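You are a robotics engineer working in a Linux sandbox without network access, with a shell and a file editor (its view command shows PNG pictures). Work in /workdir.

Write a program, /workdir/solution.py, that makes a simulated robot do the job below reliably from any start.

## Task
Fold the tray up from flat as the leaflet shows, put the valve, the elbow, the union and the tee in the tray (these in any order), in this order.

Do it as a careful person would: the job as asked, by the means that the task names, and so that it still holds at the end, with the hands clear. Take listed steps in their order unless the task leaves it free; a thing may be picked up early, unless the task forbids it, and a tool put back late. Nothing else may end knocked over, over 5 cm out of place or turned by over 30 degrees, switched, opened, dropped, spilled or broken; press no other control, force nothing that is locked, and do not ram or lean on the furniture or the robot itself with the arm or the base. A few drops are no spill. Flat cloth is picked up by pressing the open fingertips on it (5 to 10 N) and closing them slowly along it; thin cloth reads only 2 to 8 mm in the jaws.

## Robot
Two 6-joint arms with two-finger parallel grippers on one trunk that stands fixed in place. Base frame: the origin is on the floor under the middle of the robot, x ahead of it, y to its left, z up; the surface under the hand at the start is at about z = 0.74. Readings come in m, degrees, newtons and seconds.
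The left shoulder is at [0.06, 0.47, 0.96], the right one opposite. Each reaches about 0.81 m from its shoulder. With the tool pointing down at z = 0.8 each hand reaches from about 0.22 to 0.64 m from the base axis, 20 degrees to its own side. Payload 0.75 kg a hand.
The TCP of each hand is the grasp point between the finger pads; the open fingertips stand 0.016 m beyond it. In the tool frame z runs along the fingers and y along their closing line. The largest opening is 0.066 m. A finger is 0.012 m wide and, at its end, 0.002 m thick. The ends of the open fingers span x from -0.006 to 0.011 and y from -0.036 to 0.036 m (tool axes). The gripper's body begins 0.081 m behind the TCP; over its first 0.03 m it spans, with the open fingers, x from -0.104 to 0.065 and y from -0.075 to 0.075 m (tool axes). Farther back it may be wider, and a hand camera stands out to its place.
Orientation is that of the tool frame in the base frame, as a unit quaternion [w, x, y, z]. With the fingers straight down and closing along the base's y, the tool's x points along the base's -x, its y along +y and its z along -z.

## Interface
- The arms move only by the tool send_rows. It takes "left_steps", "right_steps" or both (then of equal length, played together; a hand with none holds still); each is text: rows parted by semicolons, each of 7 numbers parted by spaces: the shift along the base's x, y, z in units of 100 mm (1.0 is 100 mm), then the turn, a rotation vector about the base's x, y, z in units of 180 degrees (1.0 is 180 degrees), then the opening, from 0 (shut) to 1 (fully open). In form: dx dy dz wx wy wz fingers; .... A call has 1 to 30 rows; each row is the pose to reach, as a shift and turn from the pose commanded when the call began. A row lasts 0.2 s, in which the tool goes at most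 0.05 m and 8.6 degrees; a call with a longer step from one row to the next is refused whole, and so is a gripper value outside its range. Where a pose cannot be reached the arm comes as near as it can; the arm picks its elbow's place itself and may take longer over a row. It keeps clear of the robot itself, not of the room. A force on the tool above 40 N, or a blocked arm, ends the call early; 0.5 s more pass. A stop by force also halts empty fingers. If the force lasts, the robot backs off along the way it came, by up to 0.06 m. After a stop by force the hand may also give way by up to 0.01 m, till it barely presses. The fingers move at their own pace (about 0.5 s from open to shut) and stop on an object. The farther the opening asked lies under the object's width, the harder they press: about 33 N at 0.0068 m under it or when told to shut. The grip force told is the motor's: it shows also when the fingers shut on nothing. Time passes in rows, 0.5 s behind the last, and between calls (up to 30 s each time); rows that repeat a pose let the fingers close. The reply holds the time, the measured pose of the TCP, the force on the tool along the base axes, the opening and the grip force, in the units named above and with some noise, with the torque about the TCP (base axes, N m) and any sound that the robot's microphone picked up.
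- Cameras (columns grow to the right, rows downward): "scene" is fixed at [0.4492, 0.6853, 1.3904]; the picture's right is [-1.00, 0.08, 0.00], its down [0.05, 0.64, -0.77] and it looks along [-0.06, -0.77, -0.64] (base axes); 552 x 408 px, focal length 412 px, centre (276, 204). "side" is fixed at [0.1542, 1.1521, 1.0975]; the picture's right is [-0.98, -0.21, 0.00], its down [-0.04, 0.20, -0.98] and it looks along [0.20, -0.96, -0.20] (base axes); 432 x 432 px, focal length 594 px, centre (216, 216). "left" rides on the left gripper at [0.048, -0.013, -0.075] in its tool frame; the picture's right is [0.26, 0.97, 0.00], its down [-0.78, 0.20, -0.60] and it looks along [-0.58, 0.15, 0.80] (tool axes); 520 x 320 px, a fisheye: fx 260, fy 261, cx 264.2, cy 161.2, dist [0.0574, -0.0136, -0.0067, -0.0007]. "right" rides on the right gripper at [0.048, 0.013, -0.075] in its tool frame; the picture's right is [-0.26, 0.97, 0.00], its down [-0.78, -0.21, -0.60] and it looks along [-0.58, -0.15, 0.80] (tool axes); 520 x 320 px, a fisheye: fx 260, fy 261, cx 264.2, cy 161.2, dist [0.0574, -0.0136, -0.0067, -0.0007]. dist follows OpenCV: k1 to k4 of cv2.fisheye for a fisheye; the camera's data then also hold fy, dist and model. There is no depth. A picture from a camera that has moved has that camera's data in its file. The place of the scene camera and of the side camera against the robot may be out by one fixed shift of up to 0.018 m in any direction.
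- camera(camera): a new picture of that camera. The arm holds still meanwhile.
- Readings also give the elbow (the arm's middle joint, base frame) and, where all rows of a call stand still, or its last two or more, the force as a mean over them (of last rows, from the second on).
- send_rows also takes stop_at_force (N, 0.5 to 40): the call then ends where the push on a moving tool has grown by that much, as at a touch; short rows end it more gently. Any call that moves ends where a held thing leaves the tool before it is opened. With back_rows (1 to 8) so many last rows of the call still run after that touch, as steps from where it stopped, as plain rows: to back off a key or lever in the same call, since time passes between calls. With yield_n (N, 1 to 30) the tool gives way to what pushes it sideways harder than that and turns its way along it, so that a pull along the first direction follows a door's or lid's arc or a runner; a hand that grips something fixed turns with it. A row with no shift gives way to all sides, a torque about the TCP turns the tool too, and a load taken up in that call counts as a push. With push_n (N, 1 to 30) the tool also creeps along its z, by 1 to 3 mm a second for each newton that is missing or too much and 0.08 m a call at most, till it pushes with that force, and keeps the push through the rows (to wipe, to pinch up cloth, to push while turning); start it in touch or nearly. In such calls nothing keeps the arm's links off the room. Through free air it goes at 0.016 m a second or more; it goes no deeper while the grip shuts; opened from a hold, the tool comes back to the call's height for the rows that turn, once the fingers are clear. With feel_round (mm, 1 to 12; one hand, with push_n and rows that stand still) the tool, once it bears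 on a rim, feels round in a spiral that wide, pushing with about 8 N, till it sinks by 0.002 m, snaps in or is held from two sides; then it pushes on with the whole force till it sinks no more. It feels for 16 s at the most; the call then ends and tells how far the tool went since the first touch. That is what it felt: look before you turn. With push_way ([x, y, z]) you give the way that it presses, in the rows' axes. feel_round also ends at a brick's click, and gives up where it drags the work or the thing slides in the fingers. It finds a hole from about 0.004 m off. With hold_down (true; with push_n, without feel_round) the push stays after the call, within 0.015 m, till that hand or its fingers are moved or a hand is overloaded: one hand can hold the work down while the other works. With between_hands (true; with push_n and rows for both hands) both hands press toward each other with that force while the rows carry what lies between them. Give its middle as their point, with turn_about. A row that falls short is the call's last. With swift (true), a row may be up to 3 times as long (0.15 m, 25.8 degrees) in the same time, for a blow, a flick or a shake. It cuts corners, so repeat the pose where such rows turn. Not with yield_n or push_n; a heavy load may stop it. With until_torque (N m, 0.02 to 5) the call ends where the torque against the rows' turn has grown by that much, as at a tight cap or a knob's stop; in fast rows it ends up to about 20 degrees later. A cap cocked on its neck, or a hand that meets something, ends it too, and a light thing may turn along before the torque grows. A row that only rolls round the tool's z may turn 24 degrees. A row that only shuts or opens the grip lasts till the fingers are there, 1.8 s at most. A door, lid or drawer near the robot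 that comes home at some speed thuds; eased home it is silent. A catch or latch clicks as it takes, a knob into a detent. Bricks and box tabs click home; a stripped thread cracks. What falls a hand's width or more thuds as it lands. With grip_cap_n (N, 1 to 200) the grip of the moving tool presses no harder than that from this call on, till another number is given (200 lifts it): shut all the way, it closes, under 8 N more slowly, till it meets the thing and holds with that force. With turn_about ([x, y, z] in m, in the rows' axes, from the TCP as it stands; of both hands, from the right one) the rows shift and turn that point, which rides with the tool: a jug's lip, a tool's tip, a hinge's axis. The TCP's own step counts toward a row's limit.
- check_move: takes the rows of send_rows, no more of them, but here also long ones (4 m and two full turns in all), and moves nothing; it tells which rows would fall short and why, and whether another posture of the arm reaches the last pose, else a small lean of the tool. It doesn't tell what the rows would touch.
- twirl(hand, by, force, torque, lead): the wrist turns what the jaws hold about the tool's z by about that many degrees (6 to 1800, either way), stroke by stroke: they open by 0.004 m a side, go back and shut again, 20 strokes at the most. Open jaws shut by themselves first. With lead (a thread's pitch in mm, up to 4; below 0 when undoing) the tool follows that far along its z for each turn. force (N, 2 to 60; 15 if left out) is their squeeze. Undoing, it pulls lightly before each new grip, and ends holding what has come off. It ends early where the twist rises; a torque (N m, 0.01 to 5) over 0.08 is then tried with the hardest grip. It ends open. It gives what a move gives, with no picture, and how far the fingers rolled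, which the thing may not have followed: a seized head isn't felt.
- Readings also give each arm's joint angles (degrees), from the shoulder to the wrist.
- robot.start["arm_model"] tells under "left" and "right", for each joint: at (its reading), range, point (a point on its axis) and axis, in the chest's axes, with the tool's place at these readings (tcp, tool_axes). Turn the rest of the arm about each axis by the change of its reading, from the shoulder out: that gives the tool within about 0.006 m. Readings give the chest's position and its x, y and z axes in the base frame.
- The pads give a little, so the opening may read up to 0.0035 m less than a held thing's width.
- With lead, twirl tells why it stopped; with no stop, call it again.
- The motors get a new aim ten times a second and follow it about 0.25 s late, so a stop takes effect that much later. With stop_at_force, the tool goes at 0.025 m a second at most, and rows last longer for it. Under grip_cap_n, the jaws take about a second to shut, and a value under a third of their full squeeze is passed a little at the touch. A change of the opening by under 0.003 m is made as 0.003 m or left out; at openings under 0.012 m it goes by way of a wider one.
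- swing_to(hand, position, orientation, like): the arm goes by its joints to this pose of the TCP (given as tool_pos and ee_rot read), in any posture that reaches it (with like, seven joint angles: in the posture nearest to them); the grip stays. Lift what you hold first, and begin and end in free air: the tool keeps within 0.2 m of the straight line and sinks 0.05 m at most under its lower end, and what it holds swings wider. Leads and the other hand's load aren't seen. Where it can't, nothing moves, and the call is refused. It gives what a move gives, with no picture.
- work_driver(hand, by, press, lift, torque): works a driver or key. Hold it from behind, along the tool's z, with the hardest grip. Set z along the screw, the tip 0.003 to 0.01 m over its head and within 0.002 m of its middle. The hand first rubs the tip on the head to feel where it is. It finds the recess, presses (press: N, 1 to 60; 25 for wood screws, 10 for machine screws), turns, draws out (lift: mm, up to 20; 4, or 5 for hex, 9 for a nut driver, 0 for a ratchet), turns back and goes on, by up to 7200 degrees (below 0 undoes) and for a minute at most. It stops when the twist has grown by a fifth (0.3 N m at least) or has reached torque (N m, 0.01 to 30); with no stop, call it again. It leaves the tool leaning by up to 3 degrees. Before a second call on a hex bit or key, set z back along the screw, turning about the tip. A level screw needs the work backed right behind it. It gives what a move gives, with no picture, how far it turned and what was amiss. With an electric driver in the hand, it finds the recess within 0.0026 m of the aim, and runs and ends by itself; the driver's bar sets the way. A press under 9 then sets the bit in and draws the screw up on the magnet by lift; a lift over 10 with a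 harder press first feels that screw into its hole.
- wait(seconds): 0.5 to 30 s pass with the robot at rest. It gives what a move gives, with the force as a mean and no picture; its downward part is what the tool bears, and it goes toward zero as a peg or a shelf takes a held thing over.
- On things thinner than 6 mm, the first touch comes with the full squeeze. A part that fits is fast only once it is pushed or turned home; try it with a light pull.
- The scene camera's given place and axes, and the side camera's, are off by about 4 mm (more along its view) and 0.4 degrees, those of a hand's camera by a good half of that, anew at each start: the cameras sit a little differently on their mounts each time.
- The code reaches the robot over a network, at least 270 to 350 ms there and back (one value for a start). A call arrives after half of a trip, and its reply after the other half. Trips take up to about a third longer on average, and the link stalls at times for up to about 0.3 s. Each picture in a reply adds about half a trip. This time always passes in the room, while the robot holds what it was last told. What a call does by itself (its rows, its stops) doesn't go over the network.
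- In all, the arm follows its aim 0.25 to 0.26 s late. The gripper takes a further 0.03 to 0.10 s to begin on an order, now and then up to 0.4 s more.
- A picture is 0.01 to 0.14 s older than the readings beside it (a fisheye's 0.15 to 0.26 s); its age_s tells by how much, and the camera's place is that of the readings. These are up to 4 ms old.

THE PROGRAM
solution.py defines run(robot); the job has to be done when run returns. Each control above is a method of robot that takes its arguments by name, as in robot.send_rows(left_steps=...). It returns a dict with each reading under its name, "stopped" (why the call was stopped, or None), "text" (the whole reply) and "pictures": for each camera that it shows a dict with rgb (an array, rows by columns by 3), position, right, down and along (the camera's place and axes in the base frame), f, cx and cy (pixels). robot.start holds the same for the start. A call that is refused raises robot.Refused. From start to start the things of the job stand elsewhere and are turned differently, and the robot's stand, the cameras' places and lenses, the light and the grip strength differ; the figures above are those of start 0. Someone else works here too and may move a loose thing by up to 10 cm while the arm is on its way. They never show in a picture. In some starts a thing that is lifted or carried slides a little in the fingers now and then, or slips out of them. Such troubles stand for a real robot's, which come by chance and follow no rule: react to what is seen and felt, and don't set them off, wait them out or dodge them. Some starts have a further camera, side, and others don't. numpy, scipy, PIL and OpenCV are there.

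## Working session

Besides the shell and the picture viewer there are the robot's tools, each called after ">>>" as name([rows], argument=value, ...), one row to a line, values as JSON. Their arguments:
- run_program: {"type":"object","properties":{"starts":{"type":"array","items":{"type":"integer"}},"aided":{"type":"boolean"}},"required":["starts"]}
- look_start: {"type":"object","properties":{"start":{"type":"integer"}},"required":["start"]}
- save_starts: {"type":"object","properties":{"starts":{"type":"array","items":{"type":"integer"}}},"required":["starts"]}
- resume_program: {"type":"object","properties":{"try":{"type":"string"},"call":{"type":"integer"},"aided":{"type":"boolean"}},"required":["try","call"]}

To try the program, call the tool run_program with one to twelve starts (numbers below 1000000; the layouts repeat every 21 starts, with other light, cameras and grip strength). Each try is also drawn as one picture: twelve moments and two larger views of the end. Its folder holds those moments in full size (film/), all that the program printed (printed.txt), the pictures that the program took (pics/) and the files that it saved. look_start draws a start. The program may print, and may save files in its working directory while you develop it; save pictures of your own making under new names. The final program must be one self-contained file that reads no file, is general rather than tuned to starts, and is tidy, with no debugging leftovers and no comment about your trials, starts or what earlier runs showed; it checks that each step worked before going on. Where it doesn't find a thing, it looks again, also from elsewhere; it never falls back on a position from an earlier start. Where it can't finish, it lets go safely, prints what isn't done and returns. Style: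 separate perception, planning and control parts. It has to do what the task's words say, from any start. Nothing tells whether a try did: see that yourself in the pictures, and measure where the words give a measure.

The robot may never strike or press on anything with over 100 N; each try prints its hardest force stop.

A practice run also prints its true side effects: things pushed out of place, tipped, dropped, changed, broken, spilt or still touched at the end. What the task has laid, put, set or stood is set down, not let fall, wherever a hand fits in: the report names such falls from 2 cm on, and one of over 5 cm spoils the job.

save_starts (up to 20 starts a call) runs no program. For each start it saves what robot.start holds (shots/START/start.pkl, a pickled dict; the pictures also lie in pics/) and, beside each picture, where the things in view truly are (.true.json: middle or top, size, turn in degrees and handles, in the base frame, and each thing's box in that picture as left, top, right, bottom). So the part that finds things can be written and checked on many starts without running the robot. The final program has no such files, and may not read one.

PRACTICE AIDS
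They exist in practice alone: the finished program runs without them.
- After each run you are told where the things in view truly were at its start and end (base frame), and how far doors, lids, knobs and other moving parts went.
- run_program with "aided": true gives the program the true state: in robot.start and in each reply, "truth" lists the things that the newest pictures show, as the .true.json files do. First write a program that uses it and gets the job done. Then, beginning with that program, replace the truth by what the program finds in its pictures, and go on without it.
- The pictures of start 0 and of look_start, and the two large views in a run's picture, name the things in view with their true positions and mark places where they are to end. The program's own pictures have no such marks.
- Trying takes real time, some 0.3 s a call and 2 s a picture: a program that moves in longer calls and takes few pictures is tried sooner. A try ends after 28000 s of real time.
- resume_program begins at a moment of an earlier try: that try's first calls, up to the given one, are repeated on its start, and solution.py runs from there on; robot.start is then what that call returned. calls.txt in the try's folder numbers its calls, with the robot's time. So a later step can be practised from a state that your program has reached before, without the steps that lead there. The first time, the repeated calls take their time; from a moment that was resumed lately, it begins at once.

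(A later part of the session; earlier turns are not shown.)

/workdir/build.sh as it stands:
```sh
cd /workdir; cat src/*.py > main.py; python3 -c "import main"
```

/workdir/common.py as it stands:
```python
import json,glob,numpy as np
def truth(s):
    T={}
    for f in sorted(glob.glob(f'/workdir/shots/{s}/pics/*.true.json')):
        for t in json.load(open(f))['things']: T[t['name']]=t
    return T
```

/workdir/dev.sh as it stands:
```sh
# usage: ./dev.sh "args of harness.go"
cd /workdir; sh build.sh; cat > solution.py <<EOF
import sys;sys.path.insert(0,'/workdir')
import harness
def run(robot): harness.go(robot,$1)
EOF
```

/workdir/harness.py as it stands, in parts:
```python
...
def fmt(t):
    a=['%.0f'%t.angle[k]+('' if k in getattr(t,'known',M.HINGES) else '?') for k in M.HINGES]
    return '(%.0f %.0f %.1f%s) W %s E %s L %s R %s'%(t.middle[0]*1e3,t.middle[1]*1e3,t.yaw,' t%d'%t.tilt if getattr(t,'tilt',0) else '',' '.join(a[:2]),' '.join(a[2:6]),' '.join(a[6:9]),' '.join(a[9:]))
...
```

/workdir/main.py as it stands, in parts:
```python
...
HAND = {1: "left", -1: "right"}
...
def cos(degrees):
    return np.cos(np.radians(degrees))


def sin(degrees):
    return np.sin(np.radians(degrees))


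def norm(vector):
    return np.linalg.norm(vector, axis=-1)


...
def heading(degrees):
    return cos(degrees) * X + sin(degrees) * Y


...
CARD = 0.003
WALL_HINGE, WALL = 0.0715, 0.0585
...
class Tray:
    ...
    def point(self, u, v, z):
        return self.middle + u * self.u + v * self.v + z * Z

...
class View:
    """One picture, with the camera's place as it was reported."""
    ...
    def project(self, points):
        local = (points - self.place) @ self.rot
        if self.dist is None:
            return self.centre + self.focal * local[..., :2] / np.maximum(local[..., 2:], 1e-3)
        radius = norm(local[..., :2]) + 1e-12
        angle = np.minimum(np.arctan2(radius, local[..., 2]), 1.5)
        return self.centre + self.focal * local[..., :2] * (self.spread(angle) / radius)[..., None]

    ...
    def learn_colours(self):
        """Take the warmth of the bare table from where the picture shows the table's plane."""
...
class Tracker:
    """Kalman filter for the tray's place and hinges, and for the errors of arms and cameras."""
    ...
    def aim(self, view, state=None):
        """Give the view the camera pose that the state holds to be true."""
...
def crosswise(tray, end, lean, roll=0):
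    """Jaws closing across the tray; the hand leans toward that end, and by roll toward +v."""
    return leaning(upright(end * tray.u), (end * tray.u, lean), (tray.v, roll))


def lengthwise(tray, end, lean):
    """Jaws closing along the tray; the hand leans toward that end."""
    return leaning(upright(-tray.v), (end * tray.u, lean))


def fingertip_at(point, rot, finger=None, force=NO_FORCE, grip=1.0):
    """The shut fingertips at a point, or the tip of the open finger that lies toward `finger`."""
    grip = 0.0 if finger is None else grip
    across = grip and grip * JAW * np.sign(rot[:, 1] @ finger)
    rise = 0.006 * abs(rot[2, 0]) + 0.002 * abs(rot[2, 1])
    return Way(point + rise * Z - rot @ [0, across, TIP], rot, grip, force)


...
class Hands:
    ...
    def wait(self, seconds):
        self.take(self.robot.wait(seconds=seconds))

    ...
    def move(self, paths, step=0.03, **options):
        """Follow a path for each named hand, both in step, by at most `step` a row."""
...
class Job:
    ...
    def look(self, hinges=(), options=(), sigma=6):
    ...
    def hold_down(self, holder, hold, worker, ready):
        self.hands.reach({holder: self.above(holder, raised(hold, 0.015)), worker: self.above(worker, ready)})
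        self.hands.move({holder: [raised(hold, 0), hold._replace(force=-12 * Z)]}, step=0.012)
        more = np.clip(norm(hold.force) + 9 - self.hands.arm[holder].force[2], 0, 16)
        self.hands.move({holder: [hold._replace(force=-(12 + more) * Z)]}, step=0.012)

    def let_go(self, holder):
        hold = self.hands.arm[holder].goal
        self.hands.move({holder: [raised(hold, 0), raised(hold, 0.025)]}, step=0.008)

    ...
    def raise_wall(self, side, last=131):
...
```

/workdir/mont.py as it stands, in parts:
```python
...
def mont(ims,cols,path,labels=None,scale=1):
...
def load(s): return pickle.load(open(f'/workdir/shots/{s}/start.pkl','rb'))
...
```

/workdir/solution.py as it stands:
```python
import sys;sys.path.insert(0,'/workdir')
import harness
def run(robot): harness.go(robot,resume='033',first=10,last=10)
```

```bash
cd /workdir
cat > exp.py <<'EOF'
from main import *
import harness
def f(job,P):
  H=job.hands
  for side in (1,-1):
    job.raise_wall(side)
    print('after 131/15s',harness.fmt(P.tray()))
    tray=job.tracker.tray()
    worker, holder, outward = HAND[side], HAND[-side], side * tray.v
    hold = fingertip_at(tray.point(-side * 0.02, -side * 0.02, CARD), lengthwise(tray, -side, 30), force=-15 * Z)
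    rot = crosswise(tray, side, 28, side * 12)
    hinge=tray.point(side * 0.025, side * WALL_HINGE, CARD / 2)
    def w(angle,F=5):
        radial = outward * cos(angle) + Z * sin(angle);onward = Z * cos(angle) - outward * sin(angle)
        return fingertip_at(hinge+0.044*radial-0.003*onward,rot,outward,F*onward)
    job.hold_down(holder,hold,worker,w(50,0))
    for last,F,wait in((134,5,30),(134,5,90),(140,12,30)) if side>0 else ((140,18,30),):
        H.move({worker:[w(a) for a in np.linspace(70,last,6)]+[w(last,F)]},step=0.012)
        for k in range(wait//30): H.wait(30)
        print('-- to',last,'wait',wait,H.arm[worker].force,harness.fmt(P.tray()))
        H.move({worker:[w(a,0) for a in np.linspace(last-10,50,6)]},step=0.015)
        print('   rest',harness.fmt(P.tray()))
    job.let_go(holder);job.look([("wall", side)], [[angle] for angle in range(0, 111, 5)])
EOF
sh dev.sh "last=3,verbose=False,extra=__import__('exp').f"
```

```text
(no output)
```

>>> run_program(starts=[1,2,7], aided=true)

```text
start 1: the program ran to its end; ended at 7 s after 6 calls; force stops 0; side effects: none; picture: runs/035_start1/film.png
truly, at the start (base frame, m): tray middle [0.444, -0.136, 0.741], turned -132.0 degrees; valve middle [0.58, 0.286, 0.763], turned -173.0 degrees; tray inside top [0.447, -0.139, 0.743], turned -132.0 degrees; elbow middle [0.56, -0.376, 0.752], turned 56.0 degrees; union middle [0.318, 0.222, 0.761], turned -171.0 degrees; tee middle [0.361, -0.433, 0.752], turned 59.0 degrees; tray left front ear middle [0.461, 0.032, 0.741], turned to 0.0 degrees (shut 90.0, open 0.0); tray front wall middle [0.369, -0.069, 0.741], turned to 0.0 degrees (shut 90.0, open 0.0); tray right back ear middle [0.428, -0.305, 0.741], turned to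 0.0 degrees (shut 90.0, open 0.0); tray right inner wall middle [0.31, -0.287, 0.741], turned to 0.0 degrees (shut 90.0, open 0.0); tray right wall top middle [0.332, -0.263, 0.741], turned to 0.0 degrees (shut 90.0, open 0.0); tray left outer wall middle [0.536, -0.033, 0.741], turned to 0.0 degrees (shut 90.0, open 0.0); tray right outer wall middle [0.353, -0.239, 0.741], turned to 0.0 degrees (shut 90.0, open 0.0); tray left wall top middle [0.557, -0.009, 0.741], turned to 0.0 degrees (shut 90.0, open 0.0); tray left inner wall middle [0.578, 0.015, 0.741], turned to 0.0 degrees (shut 90.0, open 0.0); tray right front ear middle [0.279, -0.173, 0.741], turned to 0.0 degrees (shut 90.0, open 0.0)
truly, at the end (base frame, m): tray middle [0.444, -0.136, 0.741], turned -132.0 degrees; valve middle [0.58, 0.286, 0.763], turned -173.0 degrees; tray inside top [0.447, -0.139, 0.743], turned -132.0 degrees; elbow middle [0.56, -0.376, 0.752], turned 56.0 degrees; union middle [0.318, 0.222, 0.761], turned -171.0 degrees; tee middle [0.361, -0.433, 0.752], turned 59.0 degrees; tray right outer wall middle [0.353, -0.239, 0.741], turned to 0.0 degrees (shut 90.0, open 0.0); tray right back ear middle [0.428, -0.305, 0.741], turned to 0.0 degrees (shut 90.0, open 0.0); tray right wall top middle [0.332, -0.263, 0.741], turned to 0.0 degrees (shut 90.0, open 0.0); tray right inner wall middle [0.31, -0.287, 0.741], turned to 0.0 degrees (shut 90.0, open 0.0); tray back wall middle [0.52, -0.203, 0.741], turned to 0.0 degrees (shut 90.0, open 0.0); tray right front ear middle [0.279, -0.173, 0.741], turned to 0.0 degrees (shut 90.0, open 0.0); tray front wall middle [0.369, -0.069, 0.741], turned to 0.0 degrees (shut 90.0, open 0.0); tray left front ear middle [0.461, 0.032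, 0.741], turned to 0.0 degrees (shut 90.0, open 0.0); tray left outer wall middle [0.536, -0.033, 0.741], turned to 0.0 degrees (shut 90.0, open 0.0); tray left back ear middle [0.61, -0.1, 0.741], turned to 0.0 degrees (shut 90.0, open 0.0)
truly, parts that move: tray left front ear turns from 90 (shut) to 0 (open) degrees: 0 at the start, 0 to 0 on the way, 0 at the end; tray front wall turns from 90 (shut) to 0 (open) degrees: 0 at the start, 0 to 0 on the way, 0 at the end; tray right back ear turns from 90 (shut) to 0 (open) degrees: 0 at the start, 0 to 0 on the way, 0 at the end; tray right inner wall turns from 90 (shut) to 0 (open) degrees: 0 at the start, 0 to 0 on the way, 0 at the end; tray right wall top turns from 90 (shut) to 0 (open) degrees: 0 at the start, 0 to 0 on the way, 0 at the end; tray left outer wall turns from 90 (shut) to 0 (open) degrees: 0 at the start, 0 to 0 on the way, 0 at the end; tray right outer wall turns from 90 (shut) to 0 (open) degrees: 0 at the start, 0 to 0 on the way, 0 at the end; tray left wall top turns from 90 (shut) to 0 (open) degrees: 0 at the start, 0 to 0 on the way, 0 at the end

start 2: the program ran to its end; ended at 432 s after 101 calls; force stops 0; side effects: none; picture: runs/035_start2/film.png
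truly, at the start (base frame, m): tray middle [0.385, 0.141, 0.741], turned -104.0 degrees; valve middle [0.298, 0.373, 0.763], turned 86.0 degrees; tray inside top [0.389, 0.14, 0.743], turned -104.0 degrees; elbow middle [0.528, -0.099, 0.752], turned -163.0 degrees; union middle [0.361, 0.44, 0.761], turned 0.0 degrees; tee middle [0.4, -0.205, 0.752], turned -149.0 degrees; tray right inner wall middle [0.338, -0.055, 0.741], turned to 0.0 degrees (shut 90.0, open 0.0); tray right wall top middle [0.345, -0.024, 0.741], turned to 0.0 degrees (shut 90.0, open 0.0); tray right front ear middle [0.256, 0.031, 0.741], turned to 0.0 degrees (shut 90.0, open 0.0); tray right outer wall middle [0.353, 0.007, 0.741], turned to 0.0 degrees (shut 90.0, open 0.0); tray left inner wall middle [0.433, 0.337, 0.741], turned to 0.0 degrees (shut 90.0, open 0.0); tray left wall top middle [0.425, 0.306, 0.741], turned to 0.0 degrees (shut 90.0, open 0.0); tray left outer wall middle [0.418, 0.275, 0.741], turned to 0.0 degrees (shut 90.0, open 0.0); tray left front ear middle [0.321, 0.298, 0.741], turned to 0.0 degrees (shut 90.0, open 0.0); tray right back ear middle [0.449, -0.016, 0.741], turned to 0.0 degrees (shut 90.0, open 0.0); tray left back ear middle [0.514, 0.251, 0.741], turned to 0.0 degrees (shut 90.0, open 0.0)
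truly, at the end (base frame, m): tray middle [0.414, 0.007, 0.741], turned -79.0 degrees; valve middle [0.298, 0.373, 0.763], turned 86.0 degrees; tray inside top [0.417, 0.007, 0.743], turned -79.0 degrees; elbow middle [0.59, -0.113, 0.752], turned -130.0 degrees; union middle [0.361, 0.44, 0.761], turned 0.0 degrees; tee middle [0.431, -0.253, 0.752], turned -166.0 degrees; tray right inner wall middle [0.451, -0.192, 0.742], turned to -0.2 degrees (shut 90.0, open 0.0); tray left inner wall middle [0.376, 0.205, 0.742], turned to -0.0 degrees (shut 90.0, open 0.0); tray right front ear middle [0.36, -0.142, 0.769], turned to -13.4 degrees (shut 90.0, open 0.0); tray right wall top middle [0.445, -0.16, 0.742], turned to -0.2 degrees (shut 90.0, open 0.0); tray left wall top middle [0.382, 0.173, 0.742], turned to 0.2 degrees (shut 90.0, open 0.0); tray left front ear middle [0.309, 0.126, 0.769], turned to -13.4 degrees (shut 90.0, open 0.0); tray right back ear middle [0.518, -0.112, 0.769], turned to -15.5 degrees (shut 90.0, open 0.0); tray left back ear middle [0.468, 0.155, 0.769], turned to -15.5 degrees (shut 90.0, open 0.0); tray right outer wall middle [0.439, -0.128, 0.742], turned to 0.2 degrees (shut 90.0, open 0.0); tray left outer wall middle [0.388, 0.142, 0.742], turned to 0.0 degrees (shut 90.0, open 0.0)
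truly, parts that move: tray right inner wall turns from 90 (shut) to 0 (open) degrees: 0 at the start, -0.3 to 0 on the way, -0.2 at the end; tray right wall top turns from 90 (shut) to 0 (open) degrees: 0 at the start, -0.5 to 0 on the way, -0.2 at the end; tray right front ear turns from 90 (shut) to 0 (open) degrees: 0 at the start, -27.9 to 0.1 on the way, -13.4 at the end; tray right outer wall turns from 90 (shut) to 0 (open) degrees: 0 at the start, 0 to 4 on the way, 0.2 at the end; tray left inner wall turns from 90 (shut) to 0 (open) degrees: 0 at the start, 0 to 0 on the way, -0 at the end; tray left wall top turns from 90 (shut) to 0 (open) degrees: 0 at the start, 0 to 0.3 on the way, 0.2 at the end; tray left outer wall turns from 90 (shut) to 0 (open) degrees: 0 at the start, 0 to 3.7 on the way, 0 at the end; tray left front ear turns from 90 (shut) to 0 (open) degrees: 0 at the start, -27.9 to 0 on the way, -13.4 at the end

start 7: the program ran to its end; ended at 418 s after 90 calls; force stops 0; side effects: none; picture: runs/035_start7/film.png
truly, at the start (base frame, m): tray middle [0.373, 0.007, 0.741], turned -58.0 degrees; valve middle [0.307, 0.362, 0.763], turned -48.0 degrees; tray inside top [0.377, 0.009, 0.743], turned -58.0 degrees; elbow middle [0.538, -0.241, 0.752], turned 2.0 degrees; union middle [0.597, 0.125, 0.761], turned -27.0 degrees; tee middle [0.443, -0.309, 0.752], turned -108.0 degrees; tray right front ear middle [0.363, -0.162, 0.741], turned to 0.0 degrees (shut 90.0, open 0.0); tray front wall middle [0.288, -0.047, 0.741], turned to 0.0 degrees (shut 90.0, open 0.0); tray right outer wall middle [0.447, -0.109, 0.741], turned to 0.0 degrees (shut 90.0, open 0.0); tray right wall top middle [0.464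, -0.137, 0.741], turned to 0.0 degrees (shut 90.0, open 0.0); tray left outer wall middle [0.3, 0.123, 0.741], turned to 0.0 degrees (shut 90.0, open 0.0); tray left wall top middle [0.282, 0.15, 0.741], turned to 0.0 degrees (shut 90.0, open 0.0); tray right inner wall middle [0.482, -0.164, 0.741], turned to 0.0 degrees (shut 90.0, open 0.0); tray left back ear middle [0.384, 0.176, 0.741], turned to 0.0 degrees (shut 90.0, open 0.0); tray left inner wall middle [0.265, 0.177, 0.741], turned to 0.0 degrees (shut 90.0, open 0.0); tray left front ear middle [0.216, 0.069, 0.741], turned to 0.0 degrees (shut 90.0, open 0.0)
truly, at the end (base frame, m): tray middle [0.411, 0.006, 0.741], turned -71.0 degrees; valve middle [0.307, 0.362, 0.763], turned -48.0 degrees; tray inside top [0.415, 0.007, 0.743], turned -71.0 degrees; elbow middle [0.538, -0.241, 0.752], turned 2.0 degrees; union middle [0.597, 0.125, 0.761], turned -27.0 degrees; tee middle [0.443, -0.309, 0.752], turned -108.0 degrees; tray right inner wall middle [0.476, -0.185, 0.742], turned to -0.0 degrees (shut 90.0, open 0.0); tray right wall top middle [0.466, -0.155, 0.742], turned to 0.0 degrees (shut 90.0, open 0.0); tray left inner wall middle [0.346, 0.196, 0.742], turned to -0.0 degrees (shut 90.0, open 0.0); tray right back ear middle [0.532, -0.097, 0.769], turned to -15.1 degrees (shut 90.0, open 0.0); tray right front ear middle [0.379, -0.149, 0.769], turned to -13.4 degrees (shut 90.0, open 0.0); tray left wall top middle [0.356, 0.166, 0.742], turned to 0.0 degrees (shut 90.0, open 0.0); tray left back ear middle [0.444, 0.16, 0.769], turned to -15.1 degrees (shut 90.0, open 0.0); tray left front ear middle [0.291, 0.109, 0.769], turned to -13.4 degrees (shut 90.0, open 0.0); tray right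 outer wall middle [0.456, -0.125, 0.742], turned to 0.0 degrees (shut 90.0, open 0.0); tray left outer wall middle [0.367, 0.136, 0.742], turned to 0.0 degrees (shut 90.0, open 0.0)
truly, parts that move: tray right front ear turns from 90 (shut) to 0 (open) degrees: 0 at the start, -27.9 to 0.2 on the way, -13.4 at the end; tray front wall turns from 90 (shut) to 0 (open) degrees: 0 at the start, 0 to 146.7 on the way, 87.6 at the end; tray right outer wall turns from 90 (shut) to 0 (open) degrees: 0 at the start, 0 to 4 on the way, 0 at the end; tray right wall top turns from 90 (shut) to 0 (open) degrees: 0 at the start, 0 to 0 on the way, 0 at the end; tray left outer wall turns from 90 (shut) to 0 (open) degrees: 0 at the start, 0 to 3.2 on the way, 0 at the end; tray left wall top turns from 90 (shut) to 0 (open) degrees: 0 at the start, 0 to 0.1 on the way, 0 at the end; tray right inner wall turns from 90 (shut) to 0 (open) degrees: 0 at the start, 0 to 0 on the way, -0 at the end; tray left back ear turns from 90 (shut) to 0 (open) degrees: 0 at the start, -31.1 to 0.1 on the way, -15.1 at the end
```

```bash
cd /workdir && for r in $(ls runs | tail -3); do echo $r; grep -v "^\[.*FIT\|^   *true" runs/$r/log.txt | cut -c1-150 | sed 's/ L .*//'; done
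```

```text
035_start1
== step 0 at call 0 t=0.0
found True
== step 1 at call 6 t=5.5
Traceback (most recent call last):
  File "/workdir/harness.py", line 76, in go
    step()
    ~~~~^^
  File "/workdir/main.py", line 799, in place_blank
    self.hands.reach({hand: self.above(hand, raised(path[0], 0.015)) for hand, path in paths.items()})
    ~~~~~~~~~~~~~~~~^^^^^^^^^^^^^^^^^^^^^^^^^^^^^^^^^^^^^^^^^^^^^^^^^^^^^^^^^^^^^^^^^^^^^^^^^^^^^^^^^^
  File "/workdir/main.py", line 728, in reach
    self.move(paths)
    ~~~~~~~~~^^^^^^^
  File "/workdir/harness.py", line 52, in move2
    try: move(self,paths,*a,**kw)
         ~~~~^^^^^^^^^^^^^^^^^^^^
  File "/workdir/main.py", line 691, in move
    rows[hand] += [arm.command(way) + (way.grip,) for way in ways]
                   ~~~~~~~~~~~^^^^^
  File "/workdir/main.py", line 624, in command
    raise Trouble(f"the {self.name} hand cannot reach {np.round(way.place, 2)}")
main.Trouble: the left hand cannot reach [ 0.52 -0.04  0.84]
035_start2
== step 0 at call 0 t=0.0
found True
== step 1 at call 6 t=5.5
== step 2 at call 24 t=45.9
== step 3 at call 36 t=75.0
== step 4 at call 49 t=104.4
after 131/15s (416 8 10.0) W 76? 14? E 0 0 0 0
-- to 134 wait 30 [ 4.4 -0.8  0.3] (415 8 10.4) W 134 14 E -0 0 -0 0
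   rest (415 8 10.4) W 80 14 E -0 0? -0 0
-- to 134 wait 90 [ 3.   1.  -0.1] (414 7 10.4) W 134 14 E -0 0 -0 0
   rest (414 7 10.4) W 80 14 E -0 0? -0 0
-- to 140 wait 30 [ 7.5  0.1 10.2] (413 7 10.4) W 148 14 E -32 0 -32 0
   rest (413 7 10.4) W 88 14 E -16 0? -16 0
after 131/15s (414 7 11.0) W 88? 78? E -16 0 -16 -0
-- to 140 wait 30 [-3.3  5.4 10.8] (414 7 11.0) W 88 147 E -16 -28 -16 -28
   rest (414 7 11.0) W 88 88 E -16 -13 -16? -13
035_start7
== step 0 at call 0 t=0.0
found True
== step 1 at call 6 t=5.7
== step 2 at call 18 t=33.5
== step 3 at call 29 t=61.5
== step 4 at call 40 t=89.4
after 131/15s (409 4 18.0) W 79? 16? E -0 0 -0 0
-- to 134 wait 30 [ 5.4 -0.9  2. ] (409 5 18.1) W 136 16 E -2 0 -2 0
   rest (409 5 18.1) W 81 16 E -1 0? -1 0
-- to 134 wait 90 [4.3 0.2 2.4] (409 6 18.6) W 136 16 E -2 0 -2 0
   rest (409 6 18.6) W 81 16 E -1 0? -1 0
-- to 140 wait 30 [7.4 1.3 8.5] (408 6 18.6) W 148 16 E -31 0 -31 0
   rest (408 6 18.6) W 88 16 E -15 0? -15 0
after 131/15s (411 6 19.0) W 88? 79? E -15 -0 -15 0
-- to 140 wait 30 [-4.7  2.8 12.4] (411 6 18.6) W 88 147 E -15 -28 -15 -28
   rest (411 6 18.6) W 88 88 E -15 -13 -15 -13
```

```bash
cd /workdir
python3 - <<'EOF'
import pickle
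from mont import *
ims=[];L=[]
for r in('035_start1','035_start2','035_start7'):
    for n in(4,5,6):
        ims.append(pickle.load(open(f'runs/{r}/st/pic{n}.pkl','rb'))['pic']['rgb']);L.append(r[-1]+':'+str(n))
mont(ims,3,'v/a.png',L,1.0)
EOF
```

```text
(no output)
```

View /workdir/v/a.png

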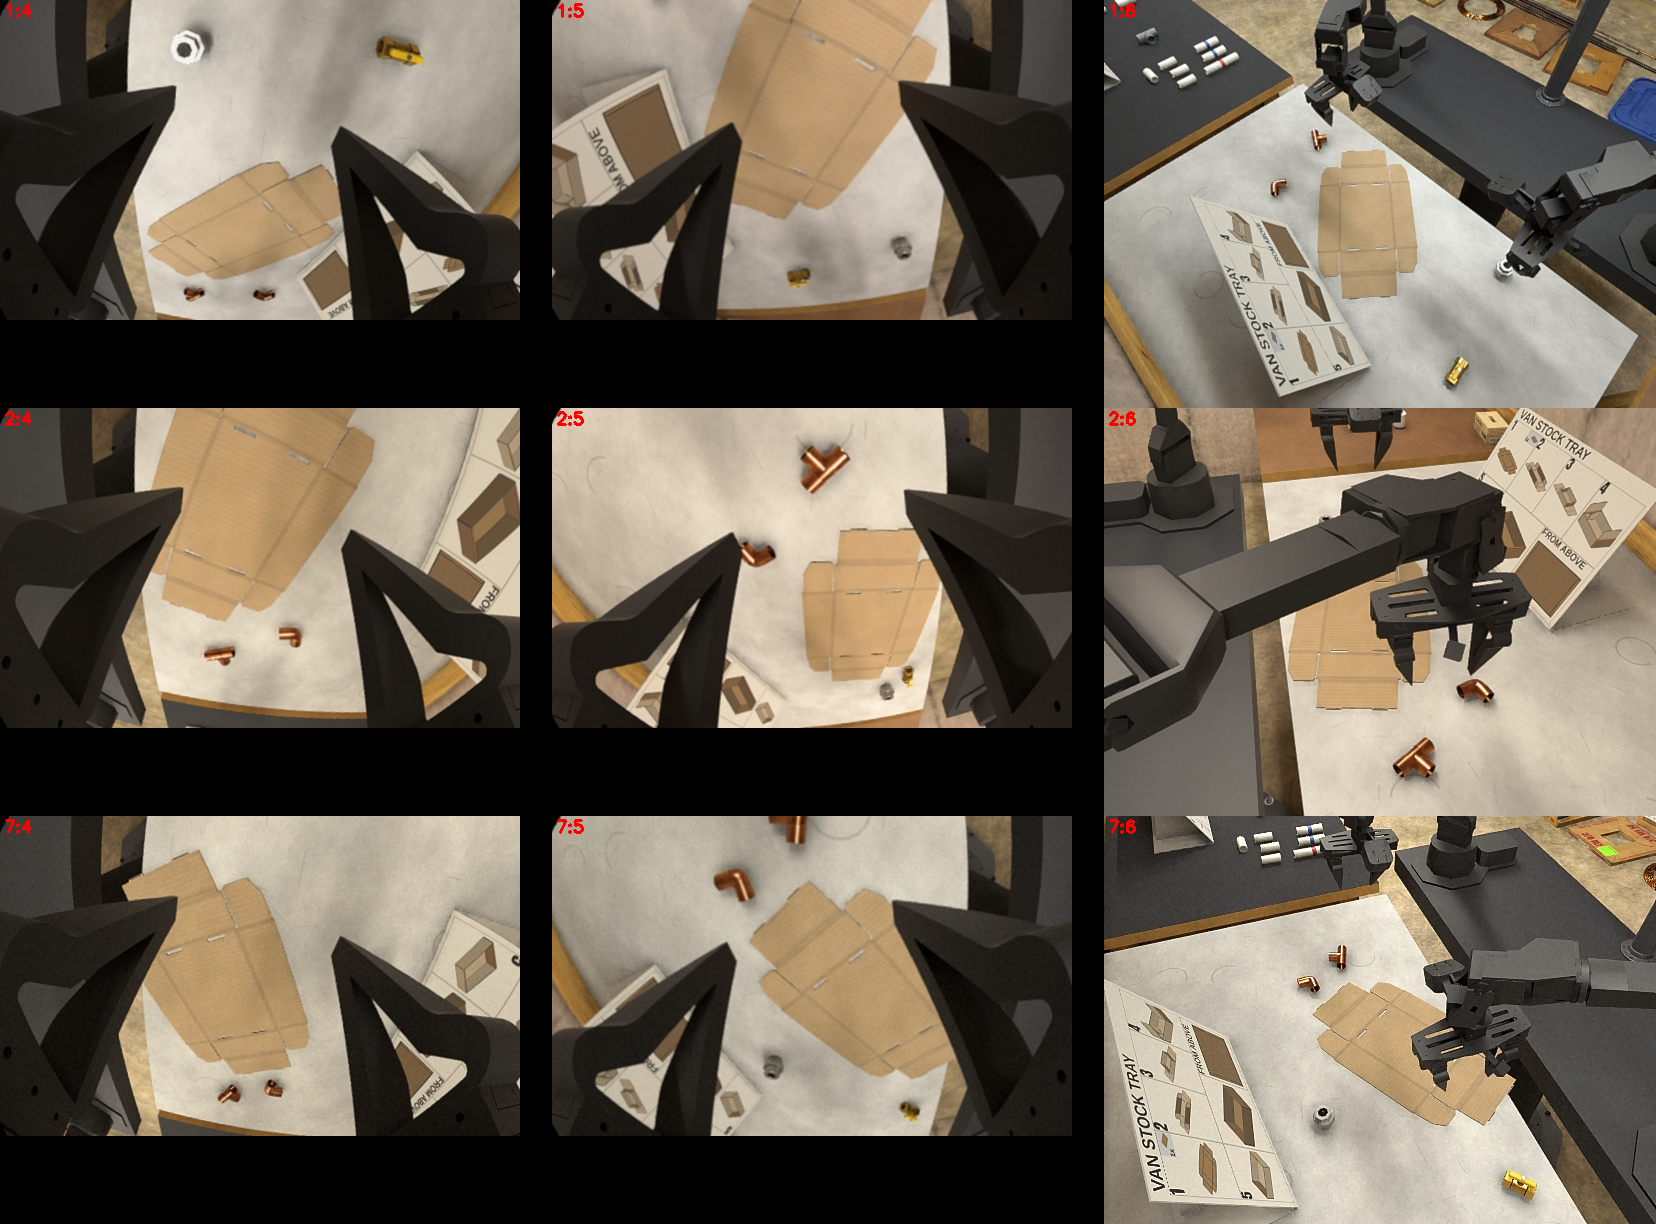

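```bash
cd /workdir && cat > fdata.py <<'EOF'
import pickle,glob,json,os,numpy as np,cv2
import main as M
from common import truth
class FakeArm: pass
def view_of(d):
    v=M.View(d['cam'],d['pic']);v.mount=d.get('mount')
    if 'state' in d:
        t=M.Tracker();t.state=d['state'];t.aim(v)
    v.learn_colours();return v
def load(f): return pickle.load(open(f,'rb'))
KINDS=('valve','union','elbow','tee')
EOF
python3 - <<'EOF'
from fdata import *
from mont import mont
out={k:[] for k in KINDS}
for f in sorted(glob.glob('runs/03[05]*/st/pic*.pkl'))+sorted(glob.glob('runs/026*/st/pic*.pkl')):
    d=load(f);v=view_of(d)
    for k in KINDS:
        if k in d['seen']:
            t=d['truth'][k];c=np.array(t['centre']);dist=np.linalg.norm(c-v.place)
            out[k].append((dist/v.focal[0],f,v,t))
ims=[];L=[]
for k in KINDS:
    out[k].sort(key=lambda a:a[0]);print(out[k][0][3]);n=0;last=[]
    for s,f,v,t in out[k]:
        key=(f.split('/')[1],round(s*2e4))
        if key in last: continue
        last.append(key)
        c=np.array(t['centre']);g=(np.arange(200)-100)*0.0005
        a,b=np.meshgrid(g,-g);e=M.heading(t['yaw']);P=c+a[...,None]*e+b[...,None]*np.cross(M.Z,e)
        px=v.project(P).astype(np.float32);ims.append(cv2.remap(v.rgb,px[...,0],px[...,1],cv2.INTER_CUBIC));L.append('%.1f'%(s*1e3));n+=1
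        if n==7:break
    while n<7: ims.append(np.zeros((200,200,3),np.uint8));L.append('');n+=1
mont(ims,7,'v/a.png',L,1.15)
EOF
```

```text
{'name': 'valve', 'centre': [0.398, 0.339, 0.763], 'size': [0.054, 0.031, 0.046], 'yaw': 95.0, 'tilt': 0, 'foot_top_z': [0.74, 0.786]}
{'name': 'union', 'centre': [0.54, 0.269, 0.761], 'size': [0.041, 0.041, 0.043], 'yaw': 174.0, 'tilt': 0, 'foot_top_z': [0.74, 0.783]}
{'name': 'elbow', 'centre': [0.538, -0.241, 0.752], 'size': [0.045, 0.045, 0.024], 'yaw': 2.0, 'tilt': 0, 'foot_top_z': [0.74, 0.764]}
{'name': 'tee', 'centre': [0.431, -0.253, 0.752], 'size': [0.066, 0.045, 0.024], 'yaw': -166.0, 'tilt': 0, 'foot_top_z': [0.74, 0.764]}
```

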